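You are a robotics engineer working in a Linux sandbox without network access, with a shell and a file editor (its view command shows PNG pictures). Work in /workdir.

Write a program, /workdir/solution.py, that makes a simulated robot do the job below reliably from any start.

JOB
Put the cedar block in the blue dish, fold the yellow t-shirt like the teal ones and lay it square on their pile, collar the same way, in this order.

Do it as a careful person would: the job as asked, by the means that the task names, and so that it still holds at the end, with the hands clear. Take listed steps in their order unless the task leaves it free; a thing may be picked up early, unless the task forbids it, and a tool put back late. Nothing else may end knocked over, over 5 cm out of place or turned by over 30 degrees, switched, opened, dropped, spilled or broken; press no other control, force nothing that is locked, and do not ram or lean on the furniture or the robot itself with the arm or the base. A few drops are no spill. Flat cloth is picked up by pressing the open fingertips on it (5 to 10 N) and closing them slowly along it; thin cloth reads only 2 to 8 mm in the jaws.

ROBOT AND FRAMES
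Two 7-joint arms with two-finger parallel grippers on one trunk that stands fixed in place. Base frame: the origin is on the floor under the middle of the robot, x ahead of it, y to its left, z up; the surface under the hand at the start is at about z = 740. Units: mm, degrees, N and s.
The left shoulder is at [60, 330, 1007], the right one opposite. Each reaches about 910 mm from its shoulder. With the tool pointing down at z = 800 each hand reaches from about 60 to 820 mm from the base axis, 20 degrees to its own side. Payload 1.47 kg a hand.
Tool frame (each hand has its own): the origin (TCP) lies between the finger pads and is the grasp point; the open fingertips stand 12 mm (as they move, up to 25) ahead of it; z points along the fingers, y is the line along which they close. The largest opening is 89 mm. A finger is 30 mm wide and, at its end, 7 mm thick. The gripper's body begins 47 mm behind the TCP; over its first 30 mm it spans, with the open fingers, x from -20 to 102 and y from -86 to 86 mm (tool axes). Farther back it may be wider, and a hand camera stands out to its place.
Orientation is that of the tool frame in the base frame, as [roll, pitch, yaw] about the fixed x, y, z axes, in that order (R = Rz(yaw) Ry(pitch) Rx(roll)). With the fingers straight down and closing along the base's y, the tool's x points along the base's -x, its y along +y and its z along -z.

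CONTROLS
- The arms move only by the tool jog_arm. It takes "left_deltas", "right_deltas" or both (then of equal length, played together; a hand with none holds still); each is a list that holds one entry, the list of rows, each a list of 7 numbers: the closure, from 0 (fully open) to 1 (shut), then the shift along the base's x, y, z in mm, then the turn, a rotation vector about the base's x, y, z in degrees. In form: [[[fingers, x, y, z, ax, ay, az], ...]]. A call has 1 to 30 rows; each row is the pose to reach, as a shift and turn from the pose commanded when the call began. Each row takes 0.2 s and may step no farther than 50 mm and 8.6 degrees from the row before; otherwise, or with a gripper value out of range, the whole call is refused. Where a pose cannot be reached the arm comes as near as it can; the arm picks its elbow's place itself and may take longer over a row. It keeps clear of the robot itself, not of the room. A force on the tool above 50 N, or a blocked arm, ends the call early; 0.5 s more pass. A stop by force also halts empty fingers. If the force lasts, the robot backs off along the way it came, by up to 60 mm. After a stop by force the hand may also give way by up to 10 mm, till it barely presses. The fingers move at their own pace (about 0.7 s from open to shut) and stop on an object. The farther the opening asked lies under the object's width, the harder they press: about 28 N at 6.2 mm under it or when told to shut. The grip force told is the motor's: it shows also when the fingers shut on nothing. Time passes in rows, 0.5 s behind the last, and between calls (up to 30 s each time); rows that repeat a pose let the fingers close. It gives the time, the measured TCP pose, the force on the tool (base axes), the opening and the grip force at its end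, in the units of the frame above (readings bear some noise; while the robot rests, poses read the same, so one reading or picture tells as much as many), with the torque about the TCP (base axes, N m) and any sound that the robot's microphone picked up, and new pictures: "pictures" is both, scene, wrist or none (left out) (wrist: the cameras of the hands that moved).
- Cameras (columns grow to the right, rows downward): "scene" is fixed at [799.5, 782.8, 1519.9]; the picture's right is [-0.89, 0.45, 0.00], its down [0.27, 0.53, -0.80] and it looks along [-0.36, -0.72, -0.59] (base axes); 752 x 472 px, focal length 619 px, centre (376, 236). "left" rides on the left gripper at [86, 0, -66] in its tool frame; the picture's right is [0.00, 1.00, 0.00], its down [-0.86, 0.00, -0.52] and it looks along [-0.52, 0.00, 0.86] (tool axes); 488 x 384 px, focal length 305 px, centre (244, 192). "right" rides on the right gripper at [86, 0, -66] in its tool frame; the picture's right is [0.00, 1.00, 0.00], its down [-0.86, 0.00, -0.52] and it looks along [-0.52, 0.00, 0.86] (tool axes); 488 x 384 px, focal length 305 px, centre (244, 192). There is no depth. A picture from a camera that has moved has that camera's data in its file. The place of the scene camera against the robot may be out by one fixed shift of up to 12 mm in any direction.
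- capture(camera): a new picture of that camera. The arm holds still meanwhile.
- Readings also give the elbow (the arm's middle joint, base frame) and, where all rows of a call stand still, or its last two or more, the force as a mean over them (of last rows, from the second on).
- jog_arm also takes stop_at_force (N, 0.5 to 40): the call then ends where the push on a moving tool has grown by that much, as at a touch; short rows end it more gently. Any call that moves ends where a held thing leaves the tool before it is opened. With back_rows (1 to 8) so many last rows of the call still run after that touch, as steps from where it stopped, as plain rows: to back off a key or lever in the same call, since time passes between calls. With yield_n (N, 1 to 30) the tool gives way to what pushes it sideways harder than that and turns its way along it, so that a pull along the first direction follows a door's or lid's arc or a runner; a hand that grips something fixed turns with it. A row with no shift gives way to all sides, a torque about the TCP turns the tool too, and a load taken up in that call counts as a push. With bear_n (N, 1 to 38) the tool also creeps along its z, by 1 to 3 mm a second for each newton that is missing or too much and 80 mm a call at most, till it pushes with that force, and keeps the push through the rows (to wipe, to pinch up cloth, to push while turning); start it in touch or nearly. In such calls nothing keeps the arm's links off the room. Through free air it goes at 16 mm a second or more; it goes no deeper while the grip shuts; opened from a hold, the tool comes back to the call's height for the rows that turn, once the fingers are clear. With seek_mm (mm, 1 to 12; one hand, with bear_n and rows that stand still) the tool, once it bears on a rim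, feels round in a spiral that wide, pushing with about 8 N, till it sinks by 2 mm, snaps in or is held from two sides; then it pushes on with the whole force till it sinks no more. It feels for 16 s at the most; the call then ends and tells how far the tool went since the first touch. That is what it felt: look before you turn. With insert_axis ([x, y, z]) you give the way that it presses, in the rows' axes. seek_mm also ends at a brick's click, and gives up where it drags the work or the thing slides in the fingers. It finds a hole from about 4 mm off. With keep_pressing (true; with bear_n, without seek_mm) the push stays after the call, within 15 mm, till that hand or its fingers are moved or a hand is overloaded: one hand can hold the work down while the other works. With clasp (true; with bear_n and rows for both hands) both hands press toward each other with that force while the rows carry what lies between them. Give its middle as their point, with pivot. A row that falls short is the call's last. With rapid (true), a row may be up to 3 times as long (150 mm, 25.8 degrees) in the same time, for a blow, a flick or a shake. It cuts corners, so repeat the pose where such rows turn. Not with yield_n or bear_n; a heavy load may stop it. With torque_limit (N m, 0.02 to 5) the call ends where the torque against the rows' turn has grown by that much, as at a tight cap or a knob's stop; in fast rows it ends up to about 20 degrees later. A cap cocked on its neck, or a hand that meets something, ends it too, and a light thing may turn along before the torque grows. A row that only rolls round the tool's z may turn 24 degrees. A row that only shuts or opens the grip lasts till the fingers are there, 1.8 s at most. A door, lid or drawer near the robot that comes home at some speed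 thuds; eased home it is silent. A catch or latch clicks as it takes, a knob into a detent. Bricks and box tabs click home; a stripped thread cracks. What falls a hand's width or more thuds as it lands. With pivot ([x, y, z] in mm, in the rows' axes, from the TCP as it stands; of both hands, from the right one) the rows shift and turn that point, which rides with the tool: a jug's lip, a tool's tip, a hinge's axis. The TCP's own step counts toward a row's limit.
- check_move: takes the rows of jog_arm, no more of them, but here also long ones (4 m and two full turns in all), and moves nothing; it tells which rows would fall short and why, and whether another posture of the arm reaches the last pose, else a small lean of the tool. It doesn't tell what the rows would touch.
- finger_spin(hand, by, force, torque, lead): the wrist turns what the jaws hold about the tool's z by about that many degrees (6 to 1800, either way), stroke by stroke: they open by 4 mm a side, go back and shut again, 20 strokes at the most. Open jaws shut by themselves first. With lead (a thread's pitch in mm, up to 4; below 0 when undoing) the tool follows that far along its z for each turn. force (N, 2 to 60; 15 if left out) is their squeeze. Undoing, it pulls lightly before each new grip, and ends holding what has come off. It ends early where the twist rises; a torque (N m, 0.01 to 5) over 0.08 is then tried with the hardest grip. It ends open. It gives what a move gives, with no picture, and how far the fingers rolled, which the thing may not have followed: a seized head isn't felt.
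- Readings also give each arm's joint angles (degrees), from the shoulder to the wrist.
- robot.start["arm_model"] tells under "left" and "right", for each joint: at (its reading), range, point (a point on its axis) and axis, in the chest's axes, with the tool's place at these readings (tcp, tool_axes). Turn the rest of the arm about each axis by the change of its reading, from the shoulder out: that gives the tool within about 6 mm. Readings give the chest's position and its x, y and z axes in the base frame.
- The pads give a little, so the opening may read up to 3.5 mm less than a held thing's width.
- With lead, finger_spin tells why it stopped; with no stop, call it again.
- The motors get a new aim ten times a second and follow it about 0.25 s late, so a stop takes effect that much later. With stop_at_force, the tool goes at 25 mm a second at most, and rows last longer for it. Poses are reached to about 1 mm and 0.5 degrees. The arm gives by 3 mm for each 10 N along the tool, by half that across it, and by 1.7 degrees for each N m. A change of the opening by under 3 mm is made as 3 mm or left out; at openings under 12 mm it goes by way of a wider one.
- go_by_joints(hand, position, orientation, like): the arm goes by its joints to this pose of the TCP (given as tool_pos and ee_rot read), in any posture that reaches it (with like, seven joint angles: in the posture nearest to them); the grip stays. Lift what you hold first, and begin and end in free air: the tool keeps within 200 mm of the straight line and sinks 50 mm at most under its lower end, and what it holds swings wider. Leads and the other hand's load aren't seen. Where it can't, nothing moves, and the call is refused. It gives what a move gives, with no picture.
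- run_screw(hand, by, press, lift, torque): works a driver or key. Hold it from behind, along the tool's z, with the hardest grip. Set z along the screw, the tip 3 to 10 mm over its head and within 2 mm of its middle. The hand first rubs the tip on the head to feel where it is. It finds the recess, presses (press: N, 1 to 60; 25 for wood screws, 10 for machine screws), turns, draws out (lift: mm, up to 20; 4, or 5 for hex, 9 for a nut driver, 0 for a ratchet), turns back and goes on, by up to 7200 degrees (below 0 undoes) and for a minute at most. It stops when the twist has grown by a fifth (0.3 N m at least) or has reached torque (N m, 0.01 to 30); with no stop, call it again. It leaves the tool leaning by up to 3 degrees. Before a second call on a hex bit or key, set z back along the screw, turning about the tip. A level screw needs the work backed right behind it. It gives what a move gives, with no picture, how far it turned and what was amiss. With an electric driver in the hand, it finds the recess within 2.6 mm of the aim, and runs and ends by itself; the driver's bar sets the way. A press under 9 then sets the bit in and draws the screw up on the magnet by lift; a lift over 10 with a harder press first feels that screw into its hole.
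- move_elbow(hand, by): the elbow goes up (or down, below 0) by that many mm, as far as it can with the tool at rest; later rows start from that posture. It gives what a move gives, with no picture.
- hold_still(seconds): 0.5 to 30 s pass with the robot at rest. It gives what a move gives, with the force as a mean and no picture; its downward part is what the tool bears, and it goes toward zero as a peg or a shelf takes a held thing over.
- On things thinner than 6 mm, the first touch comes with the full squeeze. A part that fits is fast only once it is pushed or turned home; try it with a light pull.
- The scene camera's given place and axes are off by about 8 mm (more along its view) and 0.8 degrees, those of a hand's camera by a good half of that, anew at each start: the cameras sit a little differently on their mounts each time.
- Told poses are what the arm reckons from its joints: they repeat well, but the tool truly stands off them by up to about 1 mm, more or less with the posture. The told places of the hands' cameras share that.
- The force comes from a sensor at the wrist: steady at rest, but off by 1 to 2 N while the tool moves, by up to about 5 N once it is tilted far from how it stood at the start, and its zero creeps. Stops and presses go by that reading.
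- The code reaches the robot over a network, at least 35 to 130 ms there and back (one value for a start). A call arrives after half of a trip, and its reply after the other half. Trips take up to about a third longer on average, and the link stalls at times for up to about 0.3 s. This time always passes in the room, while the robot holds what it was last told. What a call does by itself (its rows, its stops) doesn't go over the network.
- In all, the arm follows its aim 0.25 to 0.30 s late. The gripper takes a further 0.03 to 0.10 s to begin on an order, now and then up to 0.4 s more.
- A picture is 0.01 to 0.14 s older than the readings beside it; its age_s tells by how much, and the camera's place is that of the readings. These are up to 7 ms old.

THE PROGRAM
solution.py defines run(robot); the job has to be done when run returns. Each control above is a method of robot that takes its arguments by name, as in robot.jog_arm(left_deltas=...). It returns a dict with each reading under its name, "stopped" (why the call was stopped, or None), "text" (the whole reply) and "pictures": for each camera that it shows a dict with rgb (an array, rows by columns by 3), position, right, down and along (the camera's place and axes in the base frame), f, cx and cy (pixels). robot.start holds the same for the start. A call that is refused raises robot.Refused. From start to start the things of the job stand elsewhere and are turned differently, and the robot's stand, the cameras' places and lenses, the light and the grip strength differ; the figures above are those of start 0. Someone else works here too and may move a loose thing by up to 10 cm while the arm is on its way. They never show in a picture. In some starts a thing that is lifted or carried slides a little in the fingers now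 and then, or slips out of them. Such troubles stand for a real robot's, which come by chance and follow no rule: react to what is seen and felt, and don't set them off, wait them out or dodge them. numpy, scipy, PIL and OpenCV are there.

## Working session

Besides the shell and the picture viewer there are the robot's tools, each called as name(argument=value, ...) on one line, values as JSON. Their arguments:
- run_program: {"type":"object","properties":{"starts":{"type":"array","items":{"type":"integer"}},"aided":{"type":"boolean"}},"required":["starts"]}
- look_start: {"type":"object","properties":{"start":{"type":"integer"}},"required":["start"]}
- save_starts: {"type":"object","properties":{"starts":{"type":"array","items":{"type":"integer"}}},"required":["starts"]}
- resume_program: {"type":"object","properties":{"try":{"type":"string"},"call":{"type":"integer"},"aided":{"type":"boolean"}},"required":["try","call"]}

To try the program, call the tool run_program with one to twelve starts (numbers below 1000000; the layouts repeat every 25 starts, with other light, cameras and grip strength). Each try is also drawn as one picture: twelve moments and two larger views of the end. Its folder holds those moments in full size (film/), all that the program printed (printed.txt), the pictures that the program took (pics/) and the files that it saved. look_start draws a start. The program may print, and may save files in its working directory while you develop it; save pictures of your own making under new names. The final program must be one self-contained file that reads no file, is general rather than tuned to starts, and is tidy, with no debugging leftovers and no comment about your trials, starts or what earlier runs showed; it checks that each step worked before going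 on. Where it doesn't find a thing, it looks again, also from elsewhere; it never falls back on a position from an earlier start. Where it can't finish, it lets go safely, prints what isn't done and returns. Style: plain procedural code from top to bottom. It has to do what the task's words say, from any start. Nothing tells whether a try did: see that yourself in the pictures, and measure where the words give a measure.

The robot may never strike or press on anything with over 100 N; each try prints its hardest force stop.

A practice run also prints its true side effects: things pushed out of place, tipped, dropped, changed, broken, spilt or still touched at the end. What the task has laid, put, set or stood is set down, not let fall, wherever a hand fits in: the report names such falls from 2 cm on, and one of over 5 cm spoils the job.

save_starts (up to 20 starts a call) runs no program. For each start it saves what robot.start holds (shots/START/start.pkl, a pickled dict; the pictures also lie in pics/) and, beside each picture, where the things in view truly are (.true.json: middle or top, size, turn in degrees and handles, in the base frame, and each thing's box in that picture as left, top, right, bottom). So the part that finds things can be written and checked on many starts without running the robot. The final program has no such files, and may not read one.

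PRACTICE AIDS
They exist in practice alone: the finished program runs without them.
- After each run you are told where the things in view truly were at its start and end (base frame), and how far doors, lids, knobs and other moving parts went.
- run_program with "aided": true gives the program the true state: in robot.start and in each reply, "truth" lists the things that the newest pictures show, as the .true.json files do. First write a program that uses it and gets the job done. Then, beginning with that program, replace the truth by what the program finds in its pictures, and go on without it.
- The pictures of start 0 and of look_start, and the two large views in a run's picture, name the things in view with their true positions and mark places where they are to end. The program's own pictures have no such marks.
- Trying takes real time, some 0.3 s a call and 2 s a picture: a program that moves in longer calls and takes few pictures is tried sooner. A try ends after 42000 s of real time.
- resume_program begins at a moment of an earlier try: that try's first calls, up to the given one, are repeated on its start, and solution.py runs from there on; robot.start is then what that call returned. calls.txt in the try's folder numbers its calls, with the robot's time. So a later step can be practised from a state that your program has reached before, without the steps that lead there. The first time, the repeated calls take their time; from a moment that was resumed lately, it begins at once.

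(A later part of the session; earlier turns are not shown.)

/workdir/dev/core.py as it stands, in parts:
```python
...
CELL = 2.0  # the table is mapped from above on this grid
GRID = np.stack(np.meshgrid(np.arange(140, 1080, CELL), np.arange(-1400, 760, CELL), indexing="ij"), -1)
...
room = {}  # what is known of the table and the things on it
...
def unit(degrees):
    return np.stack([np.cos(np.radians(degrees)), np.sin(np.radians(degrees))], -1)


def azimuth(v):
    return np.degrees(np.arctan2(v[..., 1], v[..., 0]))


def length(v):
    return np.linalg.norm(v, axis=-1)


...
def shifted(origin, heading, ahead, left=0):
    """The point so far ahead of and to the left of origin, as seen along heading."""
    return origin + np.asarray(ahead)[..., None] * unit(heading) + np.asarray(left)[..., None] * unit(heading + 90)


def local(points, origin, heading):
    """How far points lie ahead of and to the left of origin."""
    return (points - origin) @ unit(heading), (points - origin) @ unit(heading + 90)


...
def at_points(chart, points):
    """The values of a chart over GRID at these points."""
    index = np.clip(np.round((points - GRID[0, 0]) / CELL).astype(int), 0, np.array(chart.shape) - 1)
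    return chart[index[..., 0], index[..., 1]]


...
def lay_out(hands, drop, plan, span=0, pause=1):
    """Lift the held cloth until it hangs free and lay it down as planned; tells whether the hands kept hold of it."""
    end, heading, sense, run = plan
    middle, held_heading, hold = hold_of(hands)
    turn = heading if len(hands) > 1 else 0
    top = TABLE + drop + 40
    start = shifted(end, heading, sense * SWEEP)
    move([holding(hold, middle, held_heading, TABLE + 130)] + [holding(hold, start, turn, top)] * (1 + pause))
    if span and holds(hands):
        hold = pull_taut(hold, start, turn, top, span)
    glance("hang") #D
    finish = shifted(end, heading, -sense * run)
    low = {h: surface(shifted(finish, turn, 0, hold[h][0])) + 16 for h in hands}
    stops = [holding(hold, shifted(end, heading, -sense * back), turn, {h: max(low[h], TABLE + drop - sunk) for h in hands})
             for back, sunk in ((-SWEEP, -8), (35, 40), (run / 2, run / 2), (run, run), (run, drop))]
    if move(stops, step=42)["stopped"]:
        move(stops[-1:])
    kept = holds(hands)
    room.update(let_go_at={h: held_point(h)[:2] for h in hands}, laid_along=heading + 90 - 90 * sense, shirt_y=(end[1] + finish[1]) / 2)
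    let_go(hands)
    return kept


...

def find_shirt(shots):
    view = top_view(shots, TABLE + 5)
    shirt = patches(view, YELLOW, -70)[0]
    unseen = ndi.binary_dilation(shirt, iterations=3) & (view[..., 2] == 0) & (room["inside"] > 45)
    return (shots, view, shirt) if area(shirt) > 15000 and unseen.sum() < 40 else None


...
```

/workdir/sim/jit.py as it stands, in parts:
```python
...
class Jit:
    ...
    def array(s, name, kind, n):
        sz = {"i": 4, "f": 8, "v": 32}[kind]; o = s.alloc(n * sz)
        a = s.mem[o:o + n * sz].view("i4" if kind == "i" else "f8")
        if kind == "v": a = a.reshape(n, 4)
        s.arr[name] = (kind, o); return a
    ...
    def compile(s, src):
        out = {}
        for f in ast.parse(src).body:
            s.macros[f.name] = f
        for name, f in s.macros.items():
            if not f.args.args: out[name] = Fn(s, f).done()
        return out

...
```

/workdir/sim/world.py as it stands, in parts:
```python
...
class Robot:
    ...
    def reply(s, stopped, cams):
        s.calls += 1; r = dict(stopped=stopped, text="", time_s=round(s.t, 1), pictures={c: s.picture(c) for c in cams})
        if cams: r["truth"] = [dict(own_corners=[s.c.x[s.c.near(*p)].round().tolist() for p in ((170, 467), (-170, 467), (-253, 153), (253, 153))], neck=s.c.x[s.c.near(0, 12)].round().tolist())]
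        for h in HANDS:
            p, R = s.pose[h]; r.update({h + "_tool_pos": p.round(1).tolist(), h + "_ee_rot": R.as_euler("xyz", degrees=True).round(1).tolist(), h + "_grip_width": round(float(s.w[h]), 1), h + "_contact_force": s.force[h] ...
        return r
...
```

View /workdir/tmp/a.png

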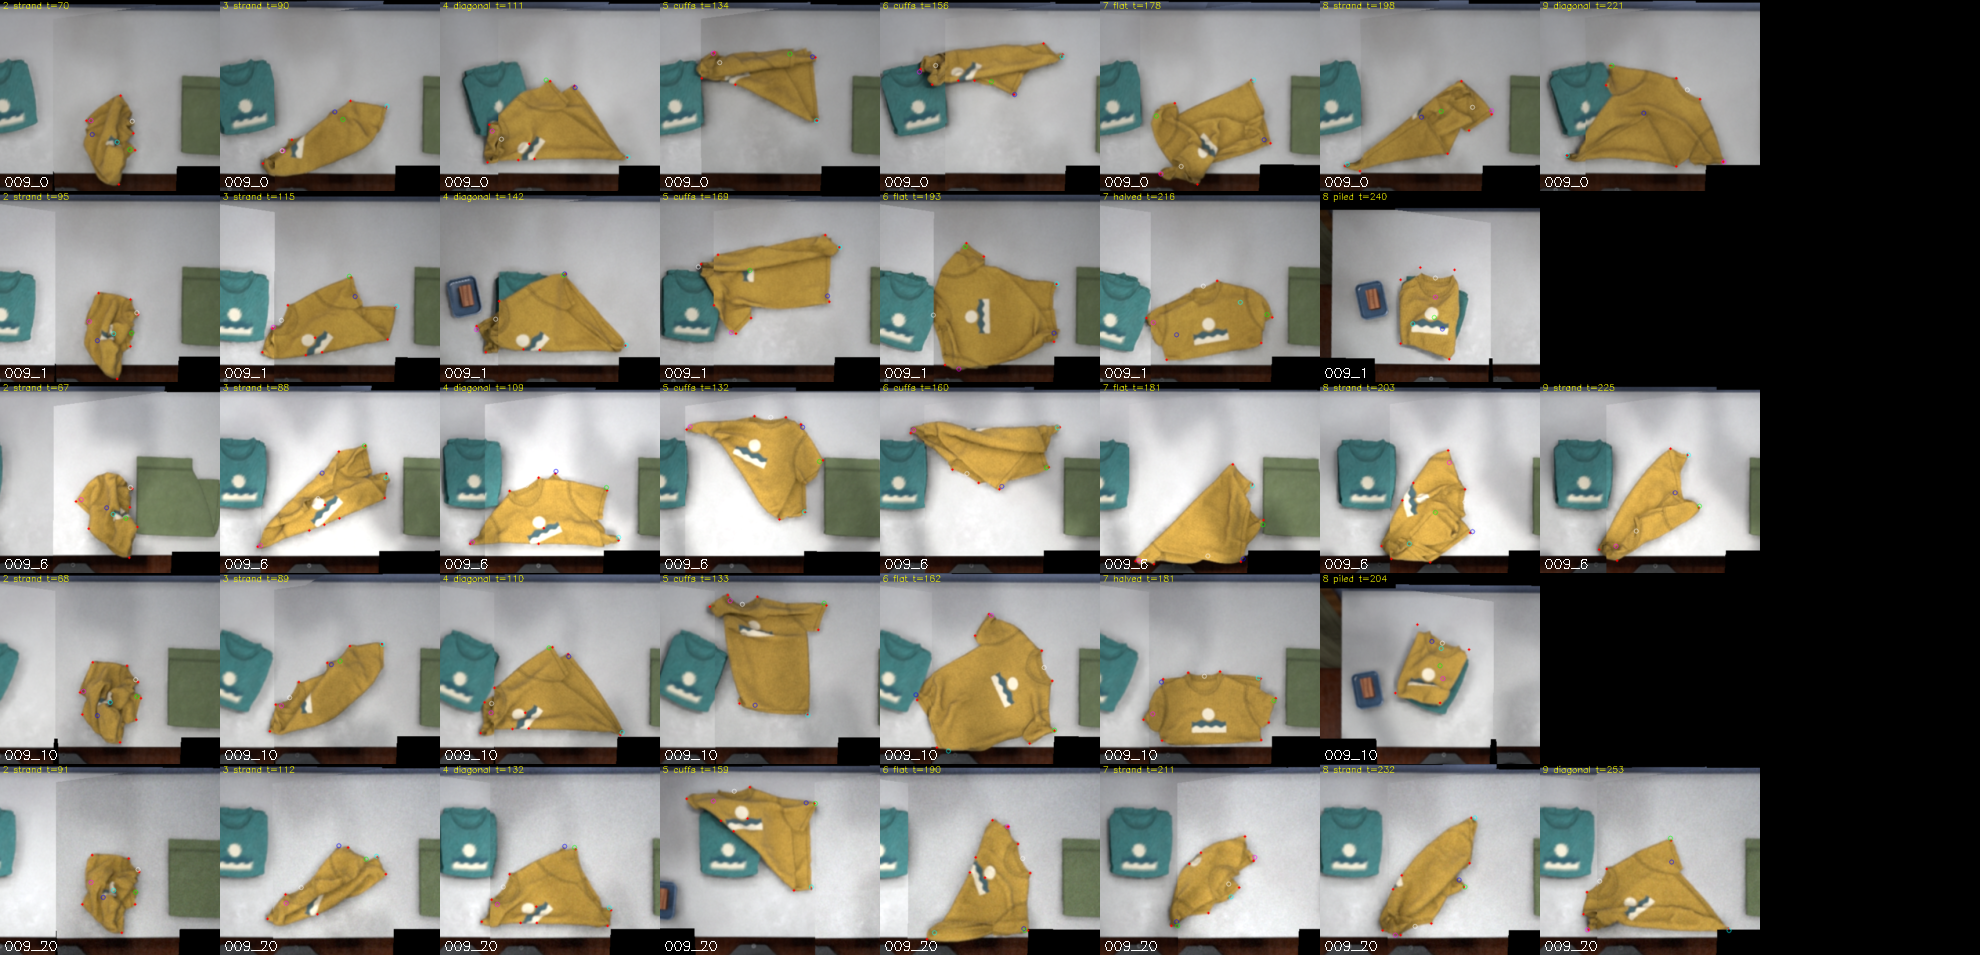

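```bash
cd /workdir; cat tmp/v8.py | head -30; cat > tmp/load.py <<'E'
import pickle,glob,sys,os,numpy as np,cv2
os.chdir('/workdir/tmp')
g={}; exec(compile(open('/workdir/dev/core.py').read(),'core.py','exec'),g); g['log']=lambda *a:None
def load(f):
    d=pickle.load(open(f,'rb'))
    for s in d['shots']: s['rgb']=s['rgb'].astype('f4')
    g['room'].clear(); g['room'].update({k:(v.astype('f4') if isinstance(v,np.ndarray) and v.ndim==2 else v) for k,v in d['room'].items()})
    return d
E
cat > tmp/v9.py <<'E'
from load import *
for k in (0,1,6,10,20):
  for f in sorted(glob.glob(f'/workdir/runs/009_start{k}/s*.pkl')):
    d=load(f); v=g['top_view'](d['shots'],776); m=g['patches'](v,g['TEAL'])[0]
    if g['area'](m)<5000: print(k,d['steps'][-1],'-'); continue
    r=g['rectangle'](m); p=g['find_print'](v,m)
    print(k,d['steps'][-1],int(g['area'](m)),r[0].round(),round(g['wrap'](r[1],90)),round(r[2]),round(r[3]),p and (p[0].round(),round(p[1])))
E
cd tmp; timeout 300 python3 v9.py; cat ../runs/009_start0/printed.txt | tail -5
```

```text
import pickle,glob,numpy as np,cv2
rows=[]
for k in (0,2,4,12,17,23):
    P=pickle.load(open(f'runs/008_start{k}/pics.pkl','rb'))
    rows.append(np.hstack([cv2.resize(P[i][0]['rgb'][...,::-1],None,fx=.75,fy=.75,interpolation=cv2.INTER_AREA) for i in (0,2,3,1)]))
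cv2.imwrite('tmp/a.png',np.vstack(rows))
print(P[2][1]); print({k:v for k,v in P[2][0].items() if k!='rgb'})
0 heap 45040 [612.   6.] 14 232 209 (array([531.,  -9.]), 13)
0 strand 45068 [611.   7.] 13 231 210 (array([531.,  -9.]), 13)
0 strand 45832 [611.   6.] 14 232 212 (array([530., -10.]), 13)
0 diagonal 31620 [612.   9.] 14 222 214 None
0 cuffs 45508 [609.   5.] 14 231 217 (array([529., -10.]), 13)
0 cuffs 40332 [608.   6.] 15 231 213 (array([528.,  -8.]), 14)
0 flat 45244 [608.   6.] 15 232 212 (array([528.,  -8.]), 14)
0 strand 45156 [609.   7.] 15 232 210 (array([528.,  -8.]), 14)
0 diagonal 36024 [606.  11.] 13 229 213 None
1 heap 44892 [554.   4.] -1 233 207 (array([472.,  12.]), -2)
1 strand 44880 [555.   4.] -1 233 207 (array([473.,  12.]), -2)
1 strand 45080 [554.   5.] -2 231 208 (array([472.,  11.]), -2)
1 diagonal 10048 [632.  50.] 34 209 93 None
1 cuffs 39920 [555.   7.] 0 234 206 (array([473.,  10.]), -3)
1 flat 50556 [542.   0.] -8 250 237 (array([456.,  15.]), -15)
1 halved 50424 [544.   3.] -12 249 240 (array([456.,  16.]), -15)
1 piled -
6 heap 43428 [582. 209.] 0 228 202 (array([502., 212.]), 0)
6 strand 43096 [582. 207.] 0 228 202 (array([502., 213.]), 0)
6 strand 44488 [581. 209.] 1 228 208 (array([502., 213.]), 0)
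6 diagonal 44624 [580. 212.] 0 228 208 (array([502., 214.]), 0)
6 cuffs 44520 [580. 209.] 1 230 208 (array([501., 212.]), 0)
6 cuffs 44316 [576. 210.] 0 228 208 (array([496., 215.]), -1)
6 flat 43440 [576. 212.] 0 228 204 (array([496., 215.]), -1)
6 strand 44424 [576. 211.] 0 228 210 (array([497., 216.]), -1)
6 strand 44528 [576. 211.] 0 228 210 (array([497., 215.]), -1)
10 heap 44096 [560.  81.] -22 231 206 (array([488., 116.]), -22)
10 strand 43880 [561.  80.] -22 232 205 (array([488., 117.]), -22)
10 strand 44288 [560.  80.] -21 233 206 (array([487., 115.]), -22)
10 diagonal 44892 [559.  79.] -22 232 211 (array([487., 114.]), -22)
10 cuffs 45192 [559.  80.] -22 232 211 (array([487., 115.]), -22)
10 flat 44292 [559.  80.] -21 233 207 (array([487., 115.]), -22)
10 halved 44140 [560.  80.] -22 232 206 (array([487., 115.]), -22)
10 piled 5096 [498.  32.] 33 242 107 None
20 heap 43436 [622.  73.] 0 228 202 (array([543.,  78.]), -1)
20 strand 43208 [622.  71.] 0 228 202 (array([543.,  78.]), -1)
20 strand 43616 [621.  74.] 0 230 204 (array([543.,  78.]), -1)
20 diagonal 44584 [620.  74.] 0 228 208 (array([542.,  78.]), -1)
20 cuffs 28720 [616.  74.] 0 216 196 (array([544.,  78.]), -1)
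20 flat 43968 [620.  73.] 0 228 210 (array([542.,  77.]), -1)
20 strand 43788 [621.  74.] 0 230 204 (array([543.,  77.]), -1)
20 strand 43536 [622.  74.] 0 228 204 (array([543.,  77.]), -1)
20 diagonal 43892 [621.  75.] 0 230 206 (array([543.,  77.]), -1)
The shirt does not lie folded on the pile.
```

```bash
cd /workdir; awk '/===== 5/,/===== 6/' runs/009_start1/log.txt | cut -c1-230
```

```text
169.9 ===== 5 ['heap', 'strand', 'strand', 'diagonal', 'cuffs'] area 98404.0 [{'name': 'yellow t-shirt', 'centre': [677.0, -240.0, 753.0], 'corners': [[472.0, -132.0, 742.0], [575.0, -471.0, 752.0], [802.0, -472.0, 742.0], [694.0,
169.9 hem (np.float64(0.8262158655876976), array([ 523., -309.]), np.float64(18.86093189956516), np.float64(170.13524032369074))
169.9 plan 13.61 [ 716. -272.] 20 1 300.0
169.9 pinch left [ 503. -157.] yaw -73 tilt 0.0 askew -2
169.9 pinch right [ 600. -441.] yaw -72 tilt 0.0 askew -1
174.3       | l [503, -158, 768] w40.3 f[0, -1, 1] q[-107, -59, 140, 73, 39, 62, -44] r [601, -442, 768] w39.5 f[1, 0, 1] q[13, 35, -27, 108, 22, 42, 45] 
177.7       | l [506, -157, 767] w3.6 f[1, 0, 6] q[-107, -59, 139, 73, 39, 61, -44] r [602, -442, 767] w3.6 f[1, 1, 6] q[13, 35, -26, 108, 23, 42, 45] 
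182.1       | l [690, -106, 1234] w3.6 f[0, 0, 0] q[-122, -41, 128, 47, 43, 57, -52] r [792, -397, 1236] w3.6 f[0, 0, -1] q[10, 31, -28, 52, 19, 58, 58] 
187.0       | l [383, -233, 780] w3.6 f[0, 0, 0] q[-92, -56, 138, 77, 39, 62, -31] r [486, -515, 780] w3.6 f[0, 0, 0] q[7, 20, -30, 129, 18, 35, 34] 
189.6       | l [383, -234, 851] w45.2 f[0, 0, 0] q[-91, -51, 134, 74, 36, 69, -30] r [486, -516, 850] w44.5 f[1, 0, 0] q[10, 10, -35, 127, 8, 45, 41] 
193.1       | l [364, 86, 1295] w88.9 f[0, -1, 0] q[-17, -46, 36, 104, 14, 77, 19] r [364, -323, 1295] w88.9 f[0, 0, -1] q[29, -52, -9, 117, -21, 78, 19] 
193.1 ===== 6 ['heap', 'strand', 'strand', 'diagonal', 'cuffs', 'flat'] area 132532.0 [{'name': 'yellow t-shirt', 'centre': [531.0, -318.0, 744.0], 'corners': [[357.0, -160.0, 739.0], [440.0, -539.0, 753.0], [640.0, -545.0, 752.0]
```

```bash
cd /workdir; python3 - <<'E'
import cv2,numpy as np
d='runs/009_start1/'
ims=[cv2.resize(cv2.imread(d+f),(600,377)) for f in ('g04_hang.png','g05_hang.png','g06_hang.png')]
a=np.hstack(ims); b=np.hstack([cv2.resize(cv2.imread(d+f),(600,521)) for f in ('v05.png','v06.png','v07.png')])
cv2.imwrite('tmp/a.png',np.vstack([a,b]))
E
```

```text
(no output)
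```

View /workdir/tmp/a.png

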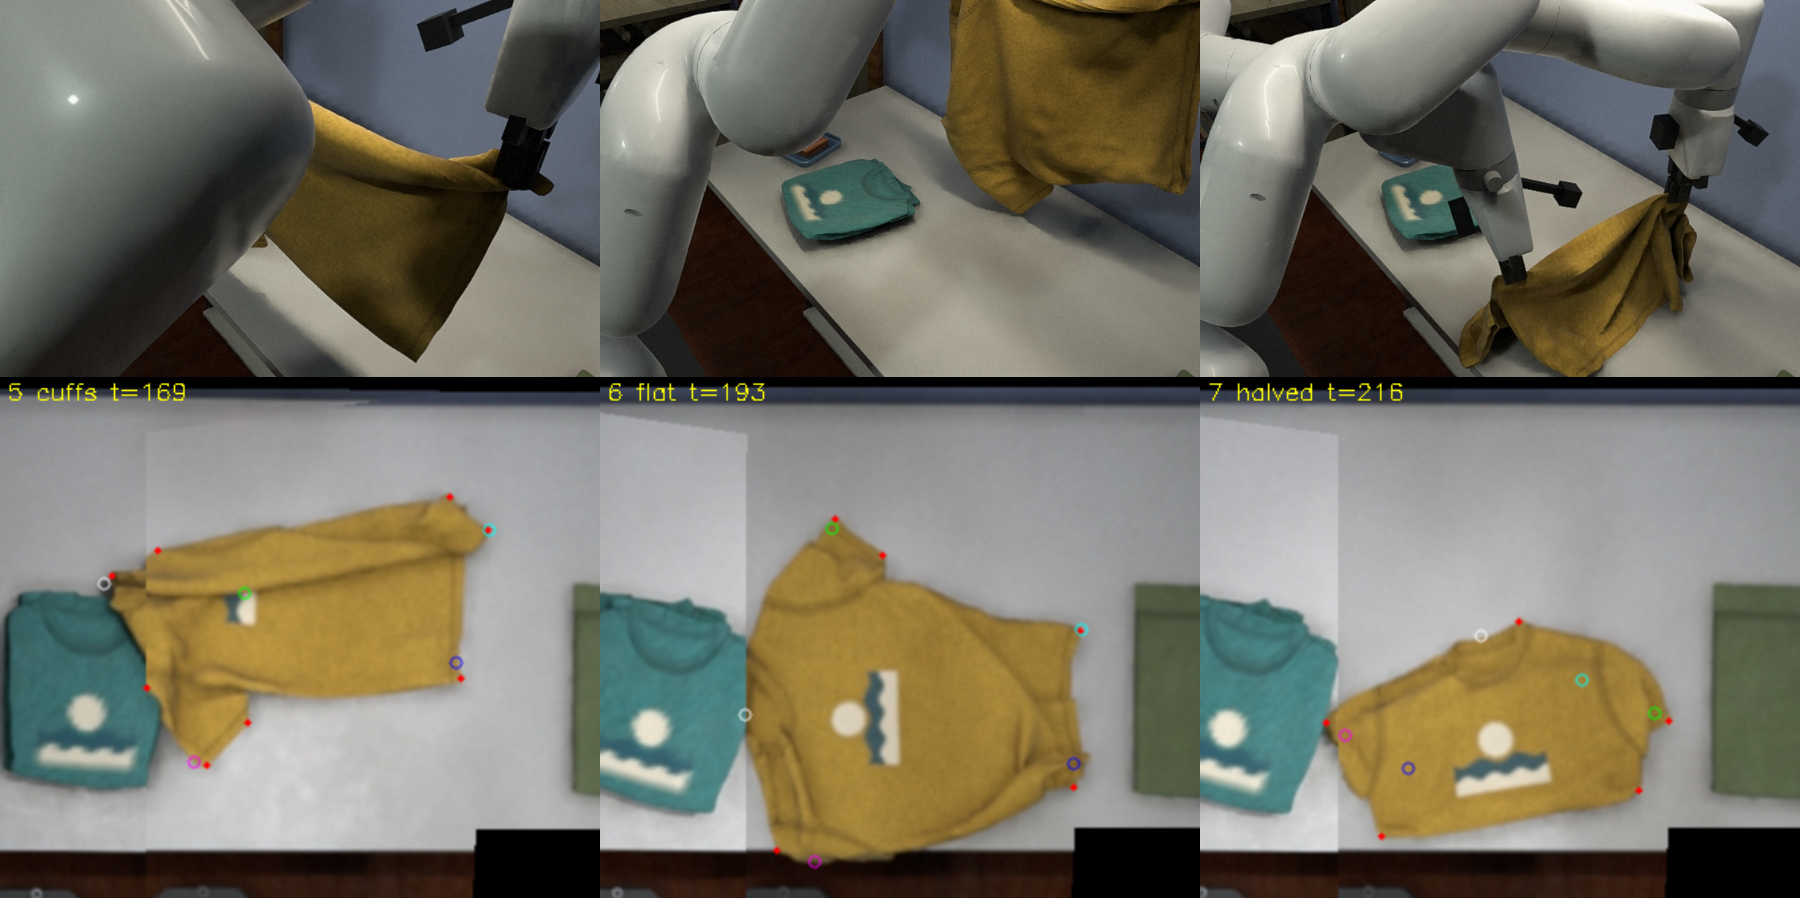

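```bash
cd /workdir; sed -n 1,60p sim/cloth.py | cut -c1-220; grep -n "def \|class " sim/cloth.py; python3 - <<'E'
import cv2,numpy as np
d='runs/009_start10/'
b=np.hstack([cv2.resize(cv2.imread(d+f),(600,521)) for f in ('v05.png','v06.png','v07.png')])
a=np.hstack([cv2.resize(cv2.imread(d+f),(600,377)) for f in ('g05_hang.png','g06_hang.png','g07_over_pile.png')])
cv2.imwrite('tmp/a.png',np.vstack([a,b]))
E
```

```text
import numpy as np, cv2
from scipy.spatial import Delaunay
from jit import Jit
HALF = np.array([(0, 12), (30, 9), (56, 0), (105, 22), (155, 52), (253, 153), (213, 212), (170, 200), (170, 467), (0, 467)], float)
SEAM = [0, 0, 1, 1, 1, 0, 1, 1, 0]
OUTLINE = np.vstack([HALF, HALF[-2:0:-1] * [-1, 1]])

def mesh(sp=18.):
    seam = SEAM + SEAM[::-1]; pts = []; on = []
    for k in range(len(OUTLINE)):
        a, b = OUTLINE[k], OUTLINE[(k + 1) % len(OUTLINE)]; n = max(1, round(np.linalg.norm(b - a) / sp))
        for i in range(n): pts.append(a + (b - a) * i / n); on.append(seam[k] or (i == 0 and seam[k - 1]))
    cnt = OUTLINE.astype("f4"); rng = np.random.default_rng(0); nb = len(pts)
    for r in range(50):
        for c in range(-20, 21):
            p = np.array([(c + r % 2 / 2) * sp, 467 - r * sp * .866]) + rng.normal(0, .8, 2)
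            if cv2.pointPolygonTest(cnt, tuple(p), True) > sp * .5: pts.append(p); on.append(0)
    pts = np.array(pts); on = np.array(on, bool)
    for it in range(4):
        T = Delaunay(pts).simplices; T = T[[cv2.pointPolygonTest(cnt, tuple(c), True) > 1 for c in pts[T].mean(1)]]
        if it < 3:
            acc = np.zeros_like(pts); n = np.zeros(len(pts))
            for a in range(3): np.add.at(acc, T[:, a], pts[T].sum(1) - pts[T[:, a]]); np.add.at(n, T[:, a], 2)
            pts[nb:] = (acc / n[:, None])[nb:]
    return pts, np.zeros(len(pts)), T, T

SRC = """
def obstacle():
    q = p - OC[k]
    l = dot(q, OU[k]) * (1, 0, 0) + dot(q, OV[k]) * (0, 1, 0) + q * (0, 0, 1)
    if not anygt(abs(l), OH[k] + W(OR[k])):
        ee = l - min(max(l, -OH[k]), OH[k])
        d = sqrt(dot(ee, ee)) + 1e-9
        pen = W(OR[k]) - d
        if pen > 0.0:
            ee = ee / d
            n = X(ee) * OU[k] + Y(ee) * OV[k] + ee * (0, 0, 1)
            p = p + n * min(pen, 0.5)
            t = p - P[i]
            t = t - n * dot(t, n)
            p = p - t * min(1.0, X(OR[k]) * pen / (sqrt(dot(t, t)) + 1e-12))
def cell():
    g = (p - (-300, -1500, 300)) * 0.05
    g = min(max(g, 1.0), (77, 125, 61))
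def span():
    p = lo
    cell()
    x0 = int(X(g))
    y0 = int(Y(g))
    z0 = int(Z(g))
    p = hi
    cell()
    x1 = int(X(g)) + 1
    y1 = int(Y(g)) + 1
    z1 = int(Z(g)) + 1
def insert():
    cell()
    c = (int(X(g)) << 13) + (int(Y(g)) << 6) + int(Z(g))
    NEXT[i] = HEAD[c]
    HEAD[c] = i
8:def mesh(sp=18.):
28:def obstacle():
42:def cell():
45:def span():
56:def insert():
62:def broad():
126:def segs():
138:def keep():
149:def narrow():
188:def sub():
244:def push():
249:def normals():
258:def raster():
280:for m in ("obstacle", "cell", "span", "insert", "segs", "keep", "push"): SRC = SRC.replace(f"def {m}():", f"def {m}(_):")
282:class Cloth:
283:    def __init__(s, lb=15., thick=3.2, mu=.5, mu_table=.6, drag=1.5, air=.004, dt=.0005, sp=15., squash=.02):
286:        def orient(T, sign):
300:        def cot(a, b): return (a * b).sum(1) / abs(a[:, 0] * b[:, 1] - a[:, 1] * b[:, 0])
315:    def boxes(s, bs):
320:    def flat(s, at, yaw=0., face=-1):
324:    def step(s, n):
331:    def near(s, a, d): return np.argmin(np.hypot(s.uv[:, 0] - a, s.uv[:, 1] - d))
```

View /workdir/tmp/a.png

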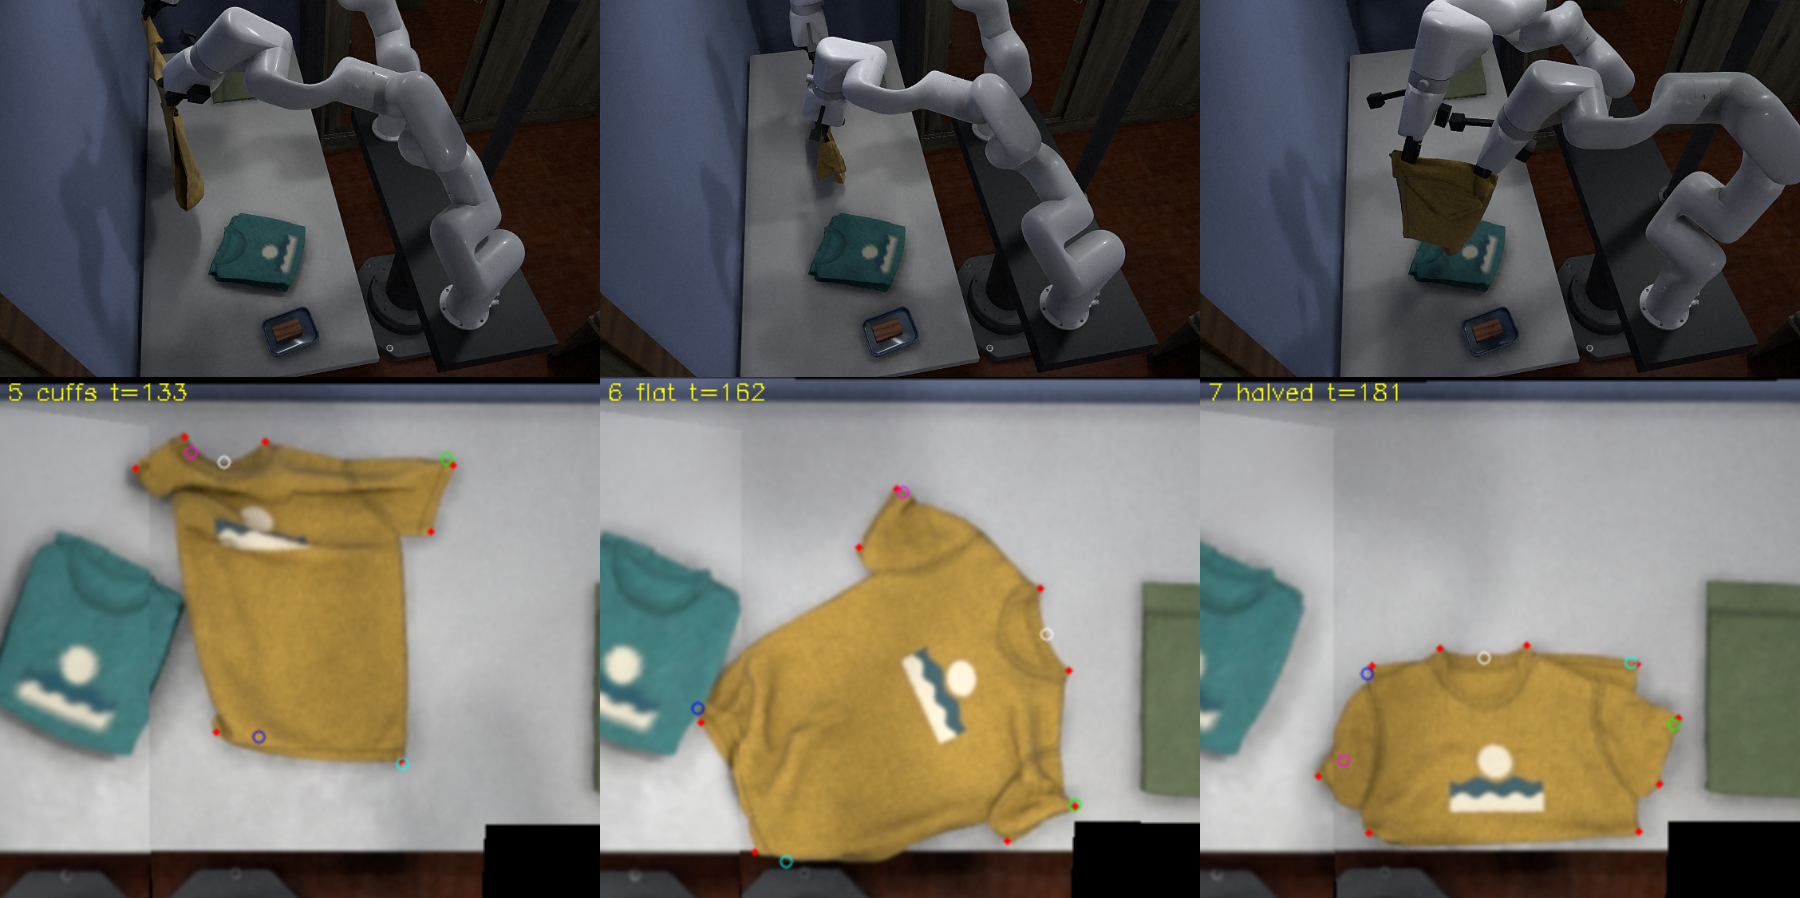

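```bash
cd /workdir; grep -c "" runs/009_start0/log.txt; grep -h "|" runs/009_start*/log.txt | grep -v "\] $" | cut -c1-260 | sed 's/q\[[^]]*\]//g' | head -30; cat > tmp/v10.py <<'E'
from load import *
import time
G=type('G',(),g); globals().update({k:g[k] for k in 'unit azimuth length local shifted at_points GRID CELL'.split()})
HALF=np.array([(12,0),(9,30),(0,56),(22,105),(52,155),(153,253),(212,213),(200,170),(467,170)],float)
OUT=np.vstack([HALF,HALF[:0:-1]*[1,-1]])
RIMC=np.array([(30,0),(22,56),(62,140),(150,228),(188,205),(180,152),(448,152)],float); RIMC=np.vstack([RIMC,RIMC[::-1]*[1,-1]])
s=np.r_[0,np.cumsum(length(np.diff(RIMC,axis=0)))]
RIM=np.vstack([np.linspace(a,b,max(1,round(length(a-b)/28)),endpoint=False) for a,b in zip(RIMC[:-1],RIMC[1:])])
def fit(shirt,l,r,trail):
    mid=(l+r)/2; ax=azimuth(l-r); span=length(l-r); side=np.sign(local(mid+unit(trail),mid,ax)[1])
    A,T=np.meshgrid(np.arange(-400,400,5.),np.arange(-100,560,5.))
    seen=at_points(shirt,shifted(mid,ax,A,side*T)); res=[]
    for a in RIM[RIM[:,1]>=0]:
        for b in RIM:
            if -25<length(a-b)-span<90:
                al,pe=local(OUT,(a+b)/2,azimuth(a-b))
                for sink in (0,30,60,90):
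                    im=np.zeros(seen.shape,'u1')
                    for sg in (1,-1): cv2.fillPoly(im,[np.int32(np.column_stack([(al+400)/5,(sg*pe-sink+100)/5])*8)],1,shift=3)
                    im[:17]=0
                    res.append(((im&seen).sum()/(im|seen).sum(),a,b,sink))
    res.sort(key=lambda r:-r[0]); sc,a,b,sink=res[0]
    def place(p):
        al,pe=local(p,(a+b)/2,azimuth(a-b)); return shifted(mid,ax,al,side*np.maximum(abs(pe)-sink,-10))
    alt=next((r for r in res if length(r[1]-a)+min(length(r[2]-b),length(r[2]*[1,-1]-b)+2*abs(a[1]))>170),None)
    return sc,a,b,sink,place,alt
ims=[]
for k in (0,1,6,10,20):
  for f in sorted(glob.glob(f'/workdir/runs/009_start{k}/s*.pkl')):
    d=load(f); room=g['room']
    if d['steps'][-1] not in ('diagonal','cuffs','flat'): continue
    _,v,m=g['find_shirt'](d['shots']); t0=time.time()
    sc,a,b,sink,place,alt=fit(m,room['let_go_at']['left'],room['let_go_at']['right'],room['laid_along'])
    print(k,f[-6:-4],d['steps'][-1],round(length(room['let_go_at']['left']-room['let_go_at']['right'])),round(sc,2),a.round(),b.round(),sink,'alt',alt and (round(alt[0],2),alt[1].round(),alt[2].round()),round(time.time()-t0,1))
    im=np.clip(cv2.cvtColor(v,cv2.COLOR_HSV2BGR)*190,0,255).astype('u1'); ij=lambda p:np.int32((np.array(p)[...,:2]-GRID[0,0])/CELL)[...,::-1]
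    dense=np.vstack([np.linspace(p,q,20) for p,q in zip(OUT,np.roll(OUT,-1,0))]); cv2.polylines(im,[ij(place(dense))],True,(0,0,255),1)
    T=d['truth'][0]
    for p,col in zip(T['own_corners']+[T['neck']],[(255,0,0),(255,255,0),(0,255,0),(255,0,255),(255,255,255)]): cv2.circle(im,tuple(map(int,ij(p))),4,col,1)
    for p in ((467,170),(467,-170)): cv2.circle(im,tuple(map(int,ij(place(np.array(p,float))))),3,(255,0,0),-1)
    c=ij([room['front']+270,GRID[m].mean(0)[1]]); im=cv2.getRectSubPix(im,(340,310),tuple(map(float,c)))[::-1,::-1].copy(); cv2.putText(im,f'{k}.{f[-5]} {sc:.2f}',(4,14),0,.5,(0,255,255)); ims.append(im)
ims+=[ims[0]*0]*(-len(ims)%5); cv2.imwrite('a.png',np.vstack([np.hstack(ims[i:i+5]) for i in range(0,len(ims),5)]))
E
cd tmp; timeout 500 python3 v10.py
```

```text
158
 29.6       | l [618, 10, 801] w66.0 f[0, 0, 0]  r [319, -528, 1244] w88.7 f[1, 0, -3]  stopped in row 18 (left hand): the force on the tool changed by as much as was asked; the commanded pose now
 41.3       | l [481, 288, 772] w40.0 f[0, 0, 0]  r [319, -528, 1244] w88.7 f[1, 0, -3]  stopped in row 13 (left hand): the force on the tool changed by as much as was asked; the commanded pose now
124.2       | l [395, -127, 1173] w7.1 f[1, -3, 0]  r [467, -526, 1172] w4.0 f[-1, 3, 0]  stopped in row 4 (right hand): the force on the tool changed by as much as was asked; the commanded pose now
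 31.1       | l [566, 14, 800] w66.0 f[0, 0, 0]  r [319, -527, 1244] w88.9 f[0, 0, 0]  stopped in row 18 (left hand): the force on the tool changed by as much as was asked; the commanded pose n
 51.6       | l [632, -29, 800] w66.0 f[0, 0, 0]  r [318, -529, 1244] w88.9 f[1, 0, 0]  stopped in row 18 (left hand): the force on the tool changed by as much as was asked; the commanded pose 
 63.7       | l [594, 214, 771] w40.0 f[0, 0, 1]  r [318, -529, 1244] w88.9 f[0, 0, -1]  stopped in row 13 (left hand): the force on the tool changed by as much as was asked; the commanded pose
 28.5       | l [569, 82, 801] w66.0 f[0, 0, 0]  r [318, -527, 1244] w88.8 f[-1, 1, -1]  stopped in row 18 (left hand): the force on the tool changed by as much as was asked; the commanded pose
 39.4       | l [522, 317, 772] w40.0 f[0, 0, 0]  r [318, -527, 1244] w88.8 f[0, 0, 0]  stopped in row 12 (left hand): the force on the tool changed by as much as was asked; the commanded pose
123.9       | l [358, 2, 1173] w7.6 f[0, -3, 0]  r [359, -403, 1172] w4.3 f[0, 4, 0]  stopped in row 5 (left hand): the force on the tool changed by as much as was asked; the commanded pose now l
 29.2       | l [628, 76, 800] w66.0 f[0, 0, 0]  r [319, -528, 1244] w88.8 f[0, 0, 0]  stopped in row 19 (left hand): the force on the tool changed by as much as was asked; the commanded pose now l
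 49.3       | l [542, 40, 800] w66.0 f[-1, 0, 1]  r [319, -528, 1245] w88.8 f[1, 0, 0]  stopped in row 19 (left hand): the force on the tool changed by as much as was asked; the commanded pose now 
 60.9       | l [438, 308, 784] w40.0 f[0, 0, 0]  r [319, -528, 1245] w88.8 f[0, 0, 0]  stopped in row 8 (left hand): the force on the tool changed by as much as was asked; the commanded pose now lie
149.7       | l [335, 196, 1172] w5.3 f[0, -4, -1]  r [335, -213, 1171] w5.5 f[0, 4, 0]  stopped in row 4 (right hand): the force on the tool changed by as much as was asked; the commanded pose no
 28.6       | l [597, 207, 801] w66.0 f[0, 0, 0]  r [319, -528, 1244] w88.8 f[0, 0, 0]  stopped in row 18 (left hand): the force on the tool changed by as much as was asked; the commanded pose 
 38.5       | l [581, 476, 775] w40.0 f[0, 0, 1]  r [319, -528, 1244] w88.8 f[0, 0, 0]  stopped in row 11 (left hand): the force on the tool changed by as much as was asked; the commanded pose
122.8       | l [382, 112, 1172] w5.2 f[0, -4, 0]  r [382, -271, 1172] w4.0 f[0, 4, 0]  stopped in row 4 (left hand): the force on the tool changed by as much as was asked; the commanded pose now lie
0 04 diagonal 427 0.82 [ 84. 162.] [ 448. -124.] 30 alt (np.float64(0.79), array([341., 152.]), array([ 169., -216.])) 0.0
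0 05 cuffs 392 0.52 [448.  41.] [30.  0.] 90 alt (np.float64(0.52), array([22., 56.]), array([ 448., -124.])) 0.1
0 06 cuffs 449 0.31 [448.  14.] [ 26. -28.] 90 alt (np.float64(0.29), array([ 62., 140.]), array([ 421., -152.])) 0.0
0 07 flat 301 0.76 [180. 152.] [ 207. -152.] 90 alt (np.float64(0.69), array([368., 152.]), array([30.,  0.])) 0.1
0 09 diagonal 499 0.87 [448. 152.] [ 128. -206.] 0 alt (np.float64(0.77), array([448., 152.]), array([ 22., -56.])) 0.0
1 04 diagonal 439 0.8 [ 84. 162.] [ 448. -124.] 30 alt (np.float64(0.79), array([341., 152.]), array([ 128., -206.])) 0.0
1 05 cuffs 450 0.82 [26. 28.] [448.  97.] 60 alt (np.float64(0.81), array([448.,  97.]), array([ 22., -56.])) 0.0
1 06 flat 300 0.78 [180. 152.] [ 35. -84.] 30 alt (np.float64(0.78), array([169., 216.]), array([448., 124.])) 0.1
6 04 diagonal 468 0.78 [448. 152.] [  62. -140.] 30 alt (np.float64(0.77), array([128., 206.]), array([ 394., -152.])) 0.0
6 05 cuffs 370 0.63 [448. 152.] [ 207. -152.] 60 alt (np.float64(0.62), array([ 84., 162.]), array([ 234., -152.])) 0.1
6 06 cuffs 471 0.81 [421. 152.] [  84. -162.] 60 alt (np.float64(0.77), array([448.,  97.]), array([ 22., -56.])) 0.0
6 07 flat 329 0.63 [448. 124.] [ 207. -152.] 90 alt (np.float64(0.61), array([128., 206.]), array([ 180., -152.])) 0.1
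10 04 diagonal 446 0.77 [ 62. 140.] [ 448. -124.] 0 alt (np.float64(0.74), array([169., 216.]), array([ 394., -152.])) 0.0
10 05 cuffs 392 0.7 [169. 216.] [  62. -140.] 30 alt (np.float64(0.69), array([ 62., 140.]), array([ 169., -216.])) 0.1
10 06 flat 337 0.87 [448.  69.] [106. 184.] 0 alt (np.float64(0.82), array([35., 84.]), array([ 188., -205.])) 0.1
20 04 diagonal 392 0.76 [128. 206.] [448. -69.] 90 alt (np.float64(0.74), array([ 62., 140.]), array([ 421., -152.])) 0.1
20 05 cuffs 396 0.49 [169. 216.] [ 184. -178.] 90 alt (np.float64(0.49), array([22., 56.]), array([ 341., -152.])) 0.1
20 06 flat 298 0.51 [169. 216.] [ 180. -152.] 60 alt (np.float64(0.51), array([22., 56.]), array([ 234., -152.])) 0.1
20 09 diagonal 451 0.87 [ 84. 162.] [ 448. -124.] 30 alt (np.float64(0.79), array([368., 152.]), array([ 128., -206.])) 0.0
```

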